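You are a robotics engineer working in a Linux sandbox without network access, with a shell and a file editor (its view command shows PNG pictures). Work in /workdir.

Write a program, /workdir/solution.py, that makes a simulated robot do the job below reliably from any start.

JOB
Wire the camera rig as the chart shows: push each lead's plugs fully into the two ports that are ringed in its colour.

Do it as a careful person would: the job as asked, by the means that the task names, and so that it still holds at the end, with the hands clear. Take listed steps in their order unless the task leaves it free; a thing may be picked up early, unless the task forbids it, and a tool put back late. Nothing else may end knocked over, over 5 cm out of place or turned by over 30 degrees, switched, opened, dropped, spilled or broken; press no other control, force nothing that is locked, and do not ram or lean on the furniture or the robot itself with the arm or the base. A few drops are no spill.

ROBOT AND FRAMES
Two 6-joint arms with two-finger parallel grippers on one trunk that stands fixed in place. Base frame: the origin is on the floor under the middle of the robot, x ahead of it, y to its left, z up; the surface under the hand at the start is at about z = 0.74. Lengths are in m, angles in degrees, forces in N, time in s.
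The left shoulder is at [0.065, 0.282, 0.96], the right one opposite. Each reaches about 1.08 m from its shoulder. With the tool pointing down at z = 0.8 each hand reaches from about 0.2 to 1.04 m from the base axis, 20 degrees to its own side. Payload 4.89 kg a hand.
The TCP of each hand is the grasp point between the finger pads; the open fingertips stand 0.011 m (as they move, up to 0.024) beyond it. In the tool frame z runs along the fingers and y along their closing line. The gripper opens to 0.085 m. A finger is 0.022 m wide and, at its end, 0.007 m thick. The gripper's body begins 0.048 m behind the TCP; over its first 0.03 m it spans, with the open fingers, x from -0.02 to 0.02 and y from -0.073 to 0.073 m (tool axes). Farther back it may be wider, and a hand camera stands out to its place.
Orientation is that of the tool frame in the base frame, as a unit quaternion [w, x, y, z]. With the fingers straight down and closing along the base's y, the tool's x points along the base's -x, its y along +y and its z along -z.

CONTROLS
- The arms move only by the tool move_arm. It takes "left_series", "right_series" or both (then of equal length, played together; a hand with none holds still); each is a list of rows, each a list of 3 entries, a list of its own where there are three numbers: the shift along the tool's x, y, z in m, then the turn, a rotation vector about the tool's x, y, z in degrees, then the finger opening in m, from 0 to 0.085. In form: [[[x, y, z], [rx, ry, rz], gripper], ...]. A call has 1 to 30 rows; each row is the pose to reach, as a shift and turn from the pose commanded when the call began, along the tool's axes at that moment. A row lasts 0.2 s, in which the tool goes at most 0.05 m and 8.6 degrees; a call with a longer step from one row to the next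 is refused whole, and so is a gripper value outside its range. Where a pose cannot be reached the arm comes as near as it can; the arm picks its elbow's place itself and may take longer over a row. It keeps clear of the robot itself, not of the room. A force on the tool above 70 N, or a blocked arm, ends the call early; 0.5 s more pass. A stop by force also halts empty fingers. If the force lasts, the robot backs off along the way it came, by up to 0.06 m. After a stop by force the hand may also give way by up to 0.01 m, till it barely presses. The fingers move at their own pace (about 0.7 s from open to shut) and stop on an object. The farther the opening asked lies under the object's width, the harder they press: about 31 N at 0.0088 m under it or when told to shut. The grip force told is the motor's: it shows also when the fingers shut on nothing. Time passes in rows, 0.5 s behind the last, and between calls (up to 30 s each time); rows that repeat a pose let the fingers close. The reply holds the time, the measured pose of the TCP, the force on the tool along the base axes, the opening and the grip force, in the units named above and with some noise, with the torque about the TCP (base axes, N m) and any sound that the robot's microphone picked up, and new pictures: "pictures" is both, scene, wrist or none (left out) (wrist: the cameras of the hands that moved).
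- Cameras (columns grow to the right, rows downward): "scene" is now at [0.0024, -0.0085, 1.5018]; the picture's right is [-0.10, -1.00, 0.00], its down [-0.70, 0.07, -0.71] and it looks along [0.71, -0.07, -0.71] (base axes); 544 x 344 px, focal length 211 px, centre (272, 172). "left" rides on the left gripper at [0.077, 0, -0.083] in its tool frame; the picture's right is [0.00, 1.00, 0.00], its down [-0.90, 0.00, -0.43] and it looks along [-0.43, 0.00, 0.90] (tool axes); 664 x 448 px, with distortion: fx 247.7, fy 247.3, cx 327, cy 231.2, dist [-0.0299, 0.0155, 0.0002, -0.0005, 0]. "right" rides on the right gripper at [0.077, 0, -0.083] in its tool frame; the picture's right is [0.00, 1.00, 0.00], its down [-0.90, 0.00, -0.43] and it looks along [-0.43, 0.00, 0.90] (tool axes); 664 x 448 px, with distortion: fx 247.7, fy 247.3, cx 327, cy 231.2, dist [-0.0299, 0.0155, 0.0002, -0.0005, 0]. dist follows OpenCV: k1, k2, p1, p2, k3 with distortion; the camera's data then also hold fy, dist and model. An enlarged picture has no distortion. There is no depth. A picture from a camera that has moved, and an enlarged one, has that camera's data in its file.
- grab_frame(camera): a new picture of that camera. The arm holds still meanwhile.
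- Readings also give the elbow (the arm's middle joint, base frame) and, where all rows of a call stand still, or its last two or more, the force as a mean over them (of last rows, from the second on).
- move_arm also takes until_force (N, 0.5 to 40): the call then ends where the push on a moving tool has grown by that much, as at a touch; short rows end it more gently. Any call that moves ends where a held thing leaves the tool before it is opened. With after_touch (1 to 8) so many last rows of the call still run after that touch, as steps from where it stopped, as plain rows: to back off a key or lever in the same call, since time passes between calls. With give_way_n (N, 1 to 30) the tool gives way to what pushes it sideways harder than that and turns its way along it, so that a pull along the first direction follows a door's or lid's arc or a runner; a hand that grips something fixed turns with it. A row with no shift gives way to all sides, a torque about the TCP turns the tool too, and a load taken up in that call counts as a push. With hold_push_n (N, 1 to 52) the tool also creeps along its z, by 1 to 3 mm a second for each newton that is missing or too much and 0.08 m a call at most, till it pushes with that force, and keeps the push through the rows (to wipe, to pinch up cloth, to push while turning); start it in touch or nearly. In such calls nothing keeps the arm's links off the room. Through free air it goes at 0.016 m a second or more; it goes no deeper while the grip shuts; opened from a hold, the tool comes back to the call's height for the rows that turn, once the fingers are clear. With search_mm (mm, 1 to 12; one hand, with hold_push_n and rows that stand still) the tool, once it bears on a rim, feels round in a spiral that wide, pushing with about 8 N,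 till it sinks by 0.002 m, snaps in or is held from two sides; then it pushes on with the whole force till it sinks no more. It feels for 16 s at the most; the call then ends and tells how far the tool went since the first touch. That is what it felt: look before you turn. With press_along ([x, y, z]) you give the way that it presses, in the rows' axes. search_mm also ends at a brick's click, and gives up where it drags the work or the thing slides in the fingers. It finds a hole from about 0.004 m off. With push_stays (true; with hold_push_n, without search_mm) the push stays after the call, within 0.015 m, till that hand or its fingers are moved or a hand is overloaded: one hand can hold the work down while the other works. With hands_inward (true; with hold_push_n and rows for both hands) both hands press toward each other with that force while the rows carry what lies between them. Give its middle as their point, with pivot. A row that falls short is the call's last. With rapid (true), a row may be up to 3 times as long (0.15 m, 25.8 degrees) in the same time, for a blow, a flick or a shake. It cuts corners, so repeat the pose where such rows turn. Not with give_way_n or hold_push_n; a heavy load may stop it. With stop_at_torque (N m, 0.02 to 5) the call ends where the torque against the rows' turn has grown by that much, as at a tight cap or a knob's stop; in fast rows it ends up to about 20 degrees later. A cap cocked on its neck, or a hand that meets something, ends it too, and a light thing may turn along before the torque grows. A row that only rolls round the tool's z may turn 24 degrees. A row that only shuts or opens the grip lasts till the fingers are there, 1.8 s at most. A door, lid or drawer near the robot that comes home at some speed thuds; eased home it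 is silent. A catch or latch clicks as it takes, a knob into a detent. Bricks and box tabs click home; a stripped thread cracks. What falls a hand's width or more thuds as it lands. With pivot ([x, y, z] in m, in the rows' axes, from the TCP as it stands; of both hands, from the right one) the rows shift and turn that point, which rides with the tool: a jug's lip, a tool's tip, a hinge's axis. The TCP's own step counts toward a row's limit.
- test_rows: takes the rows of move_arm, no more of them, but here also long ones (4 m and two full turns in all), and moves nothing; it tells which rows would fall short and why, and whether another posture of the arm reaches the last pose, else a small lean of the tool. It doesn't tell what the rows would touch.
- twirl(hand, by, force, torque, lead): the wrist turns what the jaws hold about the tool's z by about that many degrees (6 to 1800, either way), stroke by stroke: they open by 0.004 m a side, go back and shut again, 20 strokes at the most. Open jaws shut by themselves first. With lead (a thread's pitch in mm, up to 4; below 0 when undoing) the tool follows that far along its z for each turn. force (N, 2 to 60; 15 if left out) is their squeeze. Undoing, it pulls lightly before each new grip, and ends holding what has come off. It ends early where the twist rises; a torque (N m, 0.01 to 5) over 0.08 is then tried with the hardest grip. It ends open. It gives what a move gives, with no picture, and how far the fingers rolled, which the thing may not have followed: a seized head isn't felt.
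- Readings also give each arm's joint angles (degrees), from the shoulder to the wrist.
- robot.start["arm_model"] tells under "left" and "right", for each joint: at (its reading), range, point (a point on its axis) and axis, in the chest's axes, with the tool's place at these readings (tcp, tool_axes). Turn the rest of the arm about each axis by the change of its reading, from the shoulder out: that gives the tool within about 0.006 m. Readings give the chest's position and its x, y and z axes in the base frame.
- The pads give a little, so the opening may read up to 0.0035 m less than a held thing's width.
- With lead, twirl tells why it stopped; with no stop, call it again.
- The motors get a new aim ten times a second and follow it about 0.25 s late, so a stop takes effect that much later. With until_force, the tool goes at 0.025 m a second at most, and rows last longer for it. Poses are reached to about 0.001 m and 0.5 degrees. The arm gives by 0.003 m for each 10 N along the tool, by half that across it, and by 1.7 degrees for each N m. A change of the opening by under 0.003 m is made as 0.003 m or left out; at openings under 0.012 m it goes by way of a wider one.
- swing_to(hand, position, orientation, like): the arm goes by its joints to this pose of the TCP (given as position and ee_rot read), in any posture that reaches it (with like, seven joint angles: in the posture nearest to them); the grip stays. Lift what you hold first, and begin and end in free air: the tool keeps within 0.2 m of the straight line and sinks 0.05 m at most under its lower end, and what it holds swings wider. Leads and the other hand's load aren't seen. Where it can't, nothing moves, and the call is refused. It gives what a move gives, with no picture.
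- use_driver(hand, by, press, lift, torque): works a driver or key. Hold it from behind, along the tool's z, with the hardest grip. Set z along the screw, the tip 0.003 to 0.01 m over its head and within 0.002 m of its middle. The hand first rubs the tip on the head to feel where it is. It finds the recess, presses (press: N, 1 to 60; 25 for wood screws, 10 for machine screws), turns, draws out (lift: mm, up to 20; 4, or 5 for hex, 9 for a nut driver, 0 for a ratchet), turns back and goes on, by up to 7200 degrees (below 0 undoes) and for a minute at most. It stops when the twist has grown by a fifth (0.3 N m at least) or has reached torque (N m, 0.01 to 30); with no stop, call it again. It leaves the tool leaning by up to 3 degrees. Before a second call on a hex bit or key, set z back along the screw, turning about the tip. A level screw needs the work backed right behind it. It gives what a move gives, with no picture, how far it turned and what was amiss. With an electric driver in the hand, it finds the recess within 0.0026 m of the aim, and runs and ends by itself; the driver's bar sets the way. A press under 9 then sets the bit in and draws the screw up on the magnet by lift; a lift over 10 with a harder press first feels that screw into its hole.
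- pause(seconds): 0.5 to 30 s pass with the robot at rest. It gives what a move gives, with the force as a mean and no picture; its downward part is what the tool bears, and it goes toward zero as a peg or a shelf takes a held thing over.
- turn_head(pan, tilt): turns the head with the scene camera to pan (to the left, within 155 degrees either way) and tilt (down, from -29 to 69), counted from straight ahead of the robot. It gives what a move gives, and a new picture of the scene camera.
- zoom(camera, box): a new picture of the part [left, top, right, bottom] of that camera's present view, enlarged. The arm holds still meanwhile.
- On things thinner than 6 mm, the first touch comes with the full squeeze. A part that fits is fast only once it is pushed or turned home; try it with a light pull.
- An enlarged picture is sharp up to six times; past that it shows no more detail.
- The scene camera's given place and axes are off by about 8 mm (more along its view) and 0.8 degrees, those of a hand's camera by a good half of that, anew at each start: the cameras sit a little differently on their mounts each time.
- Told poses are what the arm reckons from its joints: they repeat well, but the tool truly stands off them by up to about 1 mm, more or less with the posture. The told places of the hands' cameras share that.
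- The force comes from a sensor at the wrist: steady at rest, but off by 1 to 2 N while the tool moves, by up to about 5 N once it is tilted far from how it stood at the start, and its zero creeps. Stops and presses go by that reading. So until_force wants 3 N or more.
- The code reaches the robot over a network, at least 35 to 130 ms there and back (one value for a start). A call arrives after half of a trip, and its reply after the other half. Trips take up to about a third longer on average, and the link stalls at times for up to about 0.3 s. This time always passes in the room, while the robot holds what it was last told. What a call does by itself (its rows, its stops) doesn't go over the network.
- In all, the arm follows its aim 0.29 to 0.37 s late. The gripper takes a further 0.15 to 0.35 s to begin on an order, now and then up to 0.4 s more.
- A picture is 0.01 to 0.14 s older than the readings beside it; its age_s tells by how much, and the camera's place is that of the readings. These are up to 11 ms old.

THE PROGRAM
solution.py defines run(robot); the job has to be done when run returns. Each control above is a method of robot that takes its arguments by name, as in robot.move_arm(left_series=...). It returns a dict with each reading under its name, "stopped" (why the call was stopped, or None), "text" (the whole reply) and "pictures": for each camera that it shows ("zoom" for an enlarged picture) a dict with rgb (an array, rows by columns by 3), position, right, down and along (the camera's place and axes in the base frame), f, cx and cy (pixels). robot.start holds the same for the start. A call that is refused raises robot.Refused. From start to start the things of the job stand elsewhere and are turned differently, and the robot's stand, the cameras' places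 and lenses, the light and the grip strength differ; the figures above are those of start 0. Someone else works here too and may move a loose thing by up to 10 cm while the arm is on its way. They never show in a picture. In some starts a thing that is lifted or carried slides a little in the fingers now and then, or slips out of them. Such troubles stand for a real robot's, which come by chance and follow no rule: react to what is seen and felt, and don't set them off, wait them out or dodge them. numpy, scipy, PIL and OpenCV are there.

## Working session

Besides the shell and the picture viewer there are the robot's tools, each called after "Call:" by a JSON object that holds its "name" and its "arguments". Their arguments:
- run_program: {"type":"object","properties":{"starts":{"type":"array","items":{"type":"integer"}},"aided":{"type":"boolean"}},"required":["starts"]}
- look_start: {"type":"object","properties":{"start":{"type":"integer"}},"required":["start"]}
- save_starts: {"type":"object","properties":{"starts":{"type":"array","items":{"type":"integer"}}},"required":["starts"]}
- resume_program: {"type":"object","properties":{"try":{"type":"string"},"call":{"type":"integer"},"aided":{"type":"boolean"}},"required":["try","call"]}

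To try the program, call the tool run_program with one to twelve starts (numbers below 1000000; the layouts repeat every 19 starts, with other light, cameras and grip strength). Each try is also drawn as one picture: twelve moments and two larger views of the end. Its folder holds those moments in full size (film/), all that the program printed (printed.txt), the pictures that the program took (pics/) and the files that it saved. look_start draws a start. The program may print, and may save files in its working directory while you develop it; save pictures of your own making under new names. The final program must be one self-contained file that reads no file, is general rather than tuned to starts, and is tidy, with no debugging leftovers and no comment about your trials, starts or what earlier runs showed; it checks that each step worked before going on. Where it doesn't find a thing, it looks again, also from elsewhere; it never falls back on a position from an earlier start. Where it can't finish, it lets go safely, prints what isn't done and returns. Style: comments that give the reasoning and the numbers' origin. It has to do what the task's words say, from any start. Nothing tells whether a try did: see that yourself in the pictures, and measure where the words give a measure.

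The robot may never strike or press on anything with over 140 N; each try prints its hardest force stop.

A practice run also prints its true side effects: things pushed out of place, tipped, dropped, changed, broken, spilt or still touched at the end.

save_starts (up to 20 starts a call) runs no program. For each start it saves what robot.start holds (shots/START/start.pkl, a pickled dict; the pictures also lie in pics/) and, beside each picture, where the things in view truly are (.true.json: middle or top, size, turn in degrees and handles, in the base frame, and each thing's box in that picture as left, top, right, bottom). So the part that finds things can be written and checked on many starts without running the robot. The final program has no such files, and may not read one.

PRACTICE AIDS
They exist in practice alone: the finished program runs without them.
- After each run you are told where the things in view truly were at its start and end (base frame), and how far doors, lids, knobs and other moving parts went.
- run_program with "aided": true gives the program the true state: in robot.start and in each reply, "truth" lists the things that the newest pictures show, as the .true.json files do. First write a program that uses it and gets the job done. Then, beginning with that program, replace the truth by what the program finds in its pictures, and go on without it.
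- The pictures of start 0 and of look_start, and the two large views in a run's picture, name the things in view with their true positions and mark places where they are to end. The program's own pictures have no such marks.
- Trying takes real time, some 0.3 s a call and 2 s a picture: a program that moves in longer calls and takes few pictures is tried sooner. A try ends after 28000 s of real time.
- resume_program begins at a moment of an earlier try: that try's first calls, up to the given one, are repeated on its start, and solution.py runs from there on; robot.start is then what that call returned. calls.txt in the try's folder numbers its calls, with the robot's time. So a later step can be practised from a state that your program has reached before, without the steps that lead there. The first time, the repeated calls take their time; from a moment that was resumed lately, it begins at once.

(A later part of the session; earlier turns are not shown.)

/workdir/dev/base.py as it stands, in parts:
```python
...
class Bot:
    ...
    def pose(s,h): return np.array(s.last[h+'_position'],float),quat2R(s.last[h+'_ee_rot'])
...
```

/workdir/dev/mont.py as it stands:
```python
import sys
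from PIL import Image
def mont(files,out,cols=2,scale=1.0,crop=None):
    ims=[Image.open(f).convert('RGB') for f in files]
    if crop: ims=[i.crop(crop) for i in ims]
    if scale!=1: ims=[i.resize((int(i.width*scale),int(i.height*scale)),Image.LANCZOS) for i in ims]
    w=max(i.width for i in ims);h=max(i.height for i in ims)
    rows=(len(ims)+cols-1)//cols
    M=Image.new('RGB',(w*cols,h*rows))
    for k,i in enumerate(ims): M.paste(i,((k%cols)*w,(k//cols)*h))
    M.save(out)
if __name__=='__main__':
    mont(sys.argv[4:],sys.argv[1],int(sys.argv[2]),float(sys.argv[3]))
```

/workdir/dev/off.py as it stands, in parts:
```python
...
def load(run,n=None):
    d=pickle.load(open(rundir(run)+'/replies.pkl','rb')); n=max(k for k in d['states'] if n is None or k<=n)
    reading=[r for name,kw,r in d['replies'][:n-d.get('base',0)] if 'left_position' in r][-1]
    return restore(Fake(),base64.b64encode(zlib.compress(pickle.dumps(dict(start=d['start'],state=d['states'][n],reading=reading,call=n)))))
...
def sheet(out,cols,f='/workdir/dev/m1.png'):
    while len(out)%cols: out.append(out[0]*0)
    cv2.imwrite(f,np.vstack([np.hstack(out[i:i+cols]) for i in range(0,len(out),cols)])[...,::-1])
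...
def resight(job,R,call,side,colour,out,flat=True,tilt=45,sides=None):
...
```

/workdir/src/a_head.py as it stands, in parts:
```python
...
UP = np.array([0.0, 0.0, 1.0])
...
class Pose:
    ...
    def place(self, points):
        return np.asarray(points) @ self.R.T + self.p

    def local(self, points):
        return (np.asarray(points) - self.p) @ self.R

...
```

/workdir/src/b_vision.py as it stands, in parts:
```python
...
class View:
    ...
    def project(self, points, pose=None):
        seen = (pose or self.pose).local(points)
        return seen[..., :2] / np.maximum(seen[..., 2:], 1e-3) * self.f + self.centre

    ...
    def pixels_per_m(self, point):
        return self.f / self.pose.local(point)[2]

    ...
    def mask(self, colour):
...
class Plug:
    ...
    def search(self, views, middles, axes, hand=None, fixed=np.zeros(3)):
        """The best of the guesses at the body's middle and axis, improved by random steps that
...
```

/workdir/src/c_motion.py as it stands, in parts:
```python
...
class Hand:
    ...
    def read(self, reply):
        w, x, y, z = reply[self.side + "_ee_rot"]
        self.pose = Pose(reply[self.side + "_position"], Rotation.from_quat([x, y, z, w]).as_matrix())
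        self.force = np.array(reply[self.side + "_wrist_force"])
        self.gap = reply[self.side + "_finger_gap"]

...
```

View /workdir/dev/m1.png

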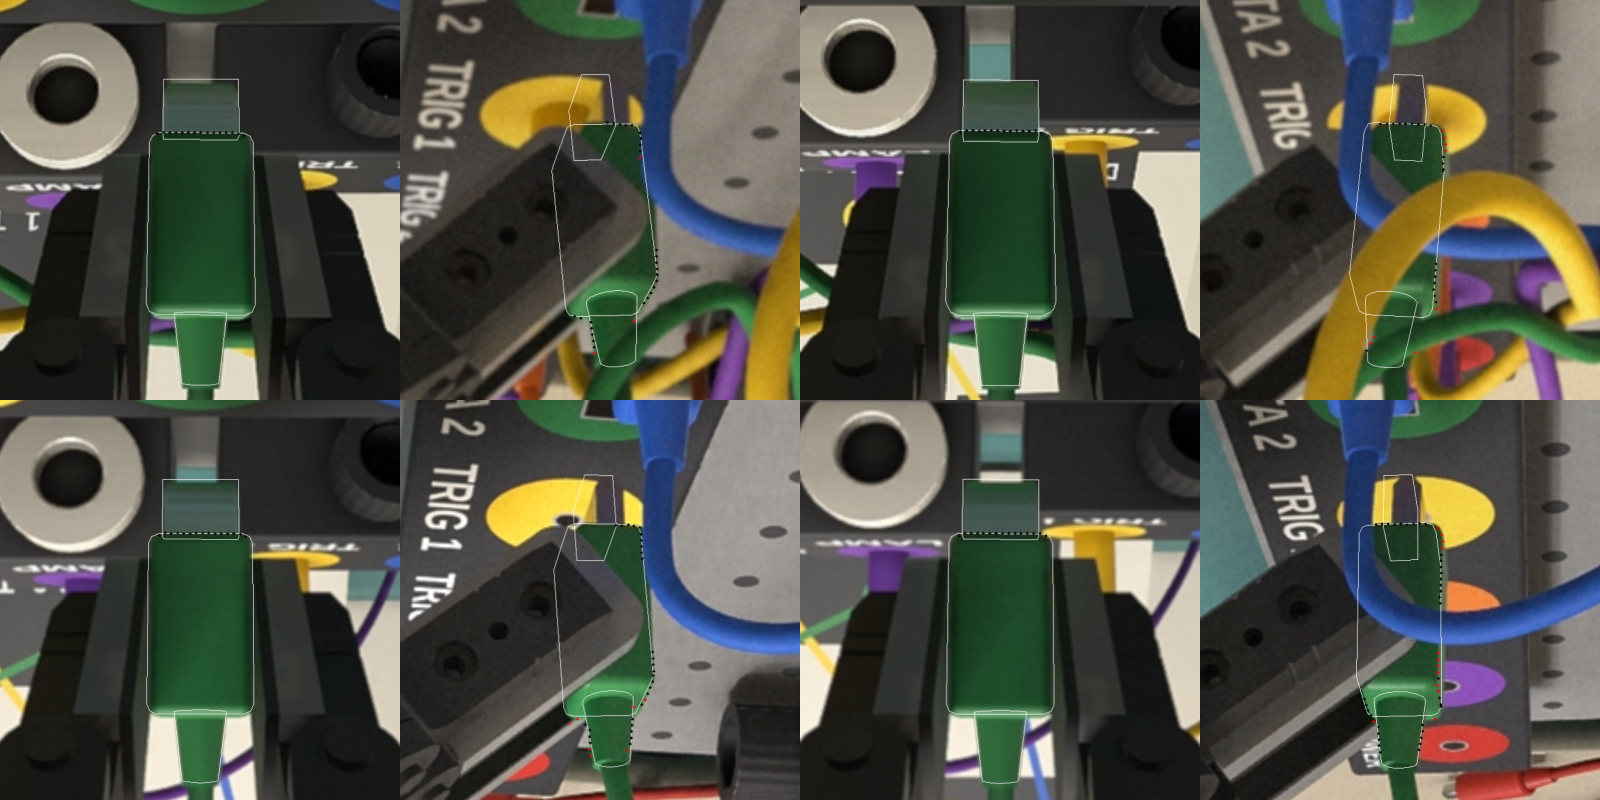

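```bash
cd /workdir && cat > dev/t8.py <<'EOF'
exec(open('/workdir/dev/off.py').read())
note=lambda *a:None
out=[]
for R,calls in (((11,5),(222,232)),):
    job=load(R,calls[0])
    for c in calls:
        o=[]; pose,views=resight(job,R,c,'right','green',o); v=views[1]
        print('eye in plug frame',pose.local(v.pose.p), v.pixels_per_m(pose.p))
        im=cv2.resize((v.rgb**0.7*255).astype(np.uint8),None,fx=5,fy=5,interpolation=cv2.INTER_CUBIC); cc=v.project(pose.place(-UP*.012))*5+2
        crop=lambda im:cv2.getRectSubPix(im,(400,800),tuple(cc.astype(float)))
        out.append(crop(im))
        m=cv2.resize((v.mask('green')*255).astype(np.uint8),None,fx=5,fy=5,interpolation=0); im2=im//2+m[...,None]//3
        for part in job.plugs['green'].parts: cv2.polylines(im2,[cv2.convexHull((v.project(pose.place(part))*5+2).round().astype(np.int32))],True,(255,0,0),1)
        out.append(crop(im2))
sheet(out,4)
EOF
python3 dev/t8.py
```

```text
222 share 0.80 tip in tool [15.42  0.5  36.46] angle 36.7 spare 2.3
eye in plug frame [ 0.0521  0.2617 -0.1329] 3439.8152055960077
232 share 0.65 tip in tool [14.92  0.15 36.81] angle 37.2 spare 2.2
eye in plug frame [-0.0193  0.2214 -0.1131] 3439.2571696292252
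```

View /workdir/dev/m1.png

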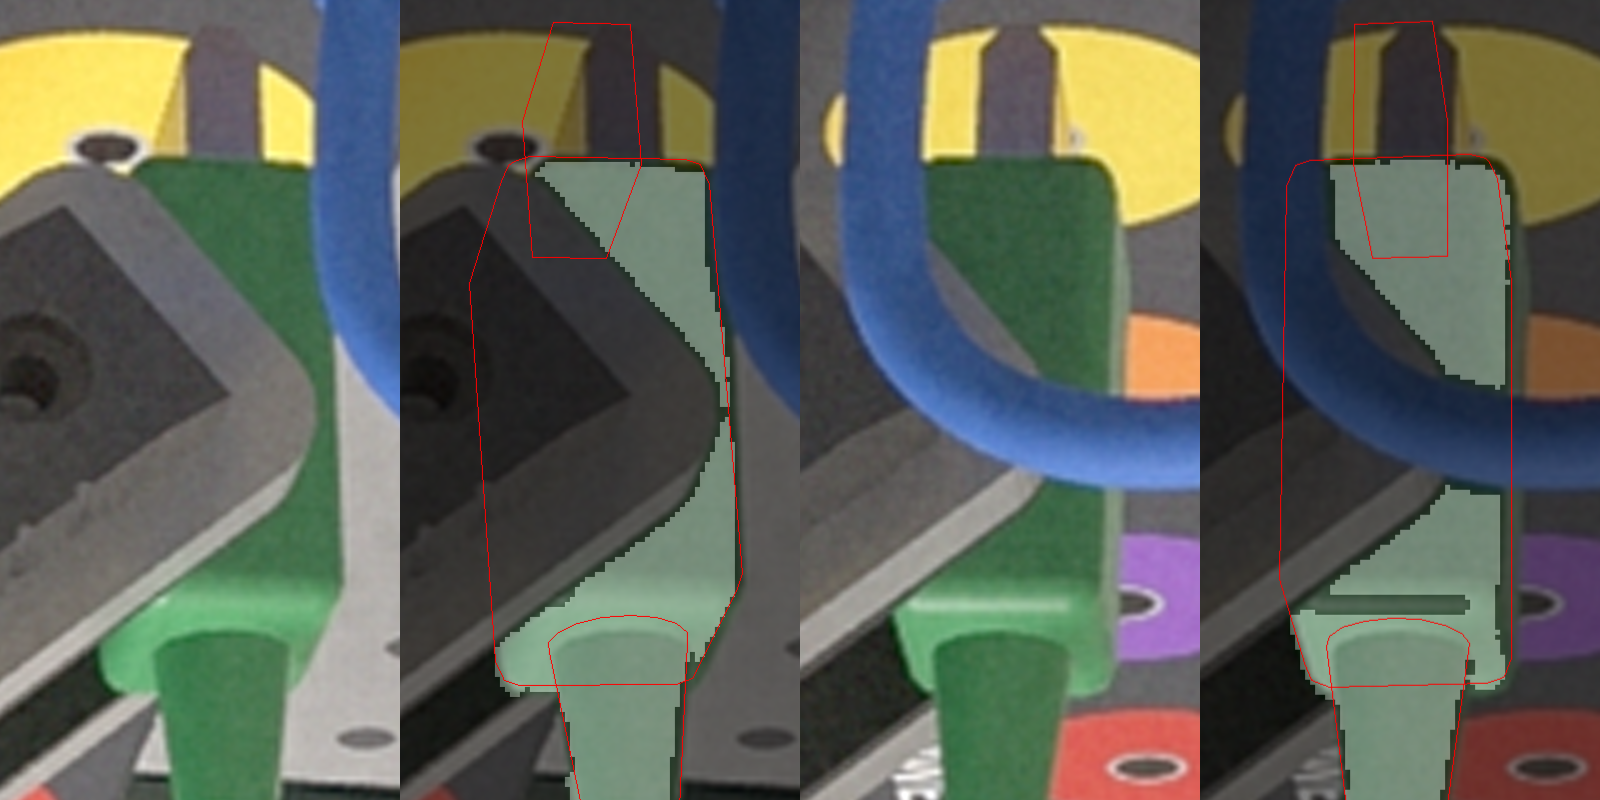

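```bash
cd /workdir && cat > dev/offs.py <<'EOF'
import sys,glob,re,collections
T=collections.defaultdict(list)
for d in sys.argv[1:]:
  for f in sorted(glob.glob('/workdir/runs/%s*/log.txt'%d)):
    L=open(f).read().split('\n'); key=None
    for i,l in enumerate(L):
        m=re.search(r"sight \('(\w+)', '(\w+)'\)",l)
        if m: key=m.group(1)[:3]+m.group(2)[0]
        if 'push left' in l and not any('push left' in x for x in L[i+1:i+3]):
            off=[float(x) for x in re.search(r'off \[(.*?)\]',l).group(1).split()]; left=float(re.search(r'left (\S+)',l).group(1))
            T[key].append('%+.1f,%+.1f%s'%(*off,'' if 'snap' in l else '!%.0f'%left))
for k in sorted(T,key=lambda k:k[::-1]): print(k,' '.join(T[k]))
EOF
python3 dev/offs.py 009 010 011; python3 dev/mont.py dev/m1.png 5 0.6 $(for i in $(seq 0 18); do ls shots/$i/pics/*scene.png 2>/dev/null || ls shots/$i/*scene.png; done)
```

```text
orad -0.1,-0.1 -0.2,-0.2 -0.1,-0.3 -0.1,-0.0 -0.2,+0.0
redd -0.2,-0.0 +0.1,+0.1 -0.2,-0.1 -0.4,-0.1 +0.2,+0.3
gred -0.4,-0.0 -0.1,-0.0 -0.6,-0.1 -0.4,-0.6
yeld +0.2,+0.0 +0.0,-0.4 -0.2,+0.1 -0.3,+0.2 +0.4,-0.4
purd -0.0,-0.0 +0.2,+0.1 -0.1,+0.2 -0.1,+0.1 -0.3,-0.1
blud +0.1,-0.3 -0.4,+0.2 -0.6,+0.3 -0.3,+0.2 -0.4,-0.3
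orah -0.1,-0.3 +0.3,-0.0 -0.0,+0.2 -0.1,+0.1 -0.4,+0.2
redh +0.5,+0.1 +0.0,+0.3 -0.3,-0.4 -0.3,+0.1
greh -0.4,-0.7!9 -0.2,+0.0 -1.0,-0.0 -0.1,-0.1!9 -1.1,-0.6 +0.5,+0.0!9 -1.4,+0.2
yelh -0.2,-0.2 -0.2,-0.3 -0.1,+0.3 +0.1,+0.1 -0.0,-0.3
purh -0.1,-0.0 +0.3,+0.1 +0.7,+0.4 -0.1,+0.2
bluh -0.4,+0.6 -0.4,+0.7 +0.4,+0.2 +0.7,+0.4 -0.7,+0.3
```

View /workdir/dev/m1.png

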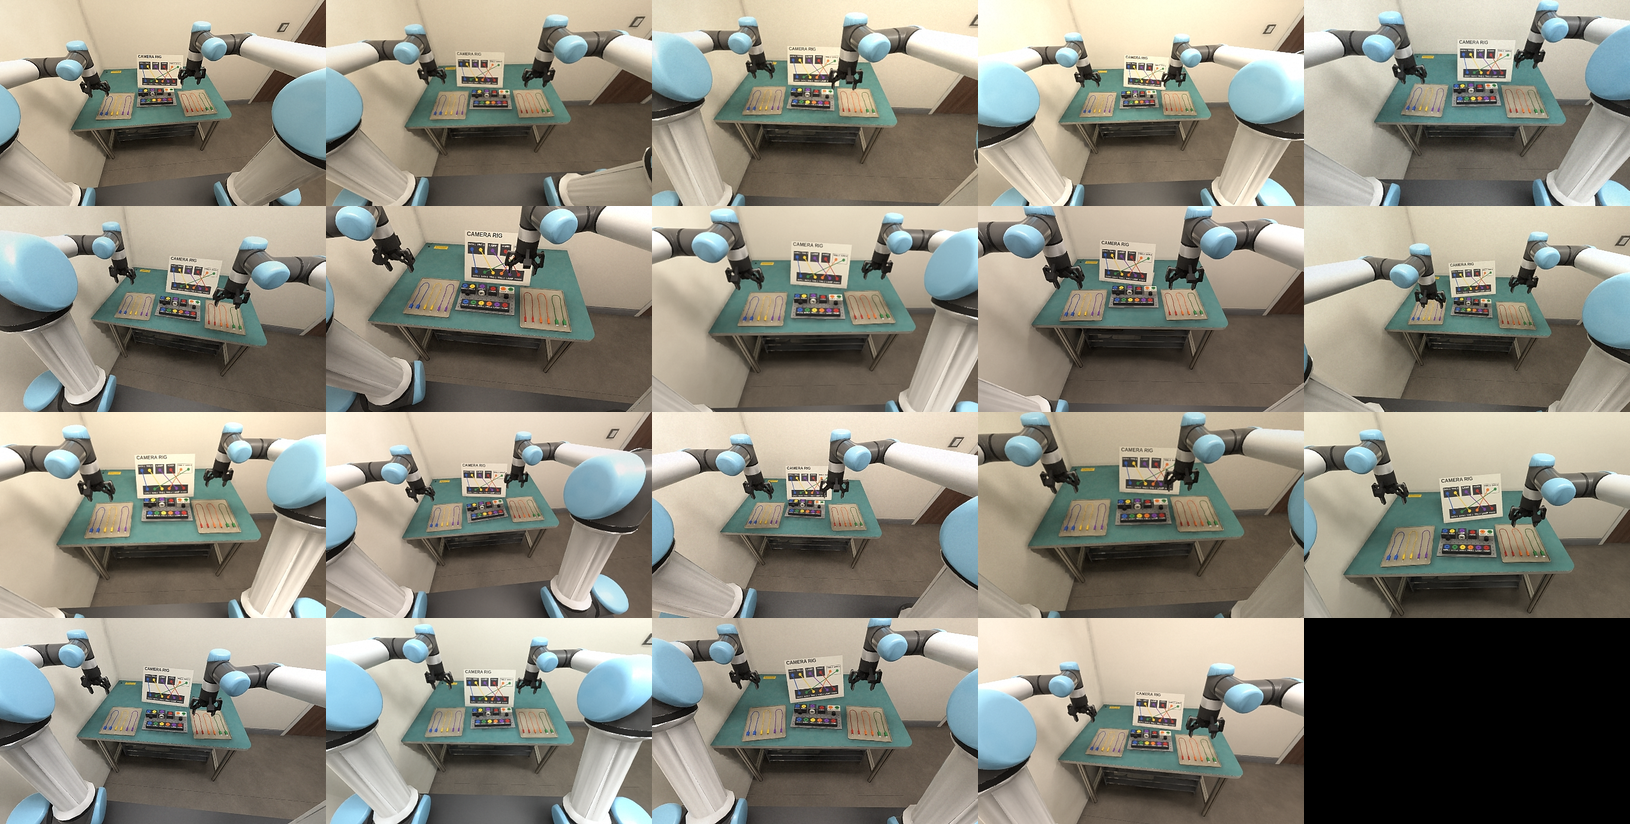

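```bash
cd /workdir && python3 dev/mont.py dev/m1.png 2 1.0 $(ls runs/011_start0/pics/*zoom.png | tail -4) $(ls runs/011_start11/pics/*zoom.png | tail -2)
```

```text
(no output)
```

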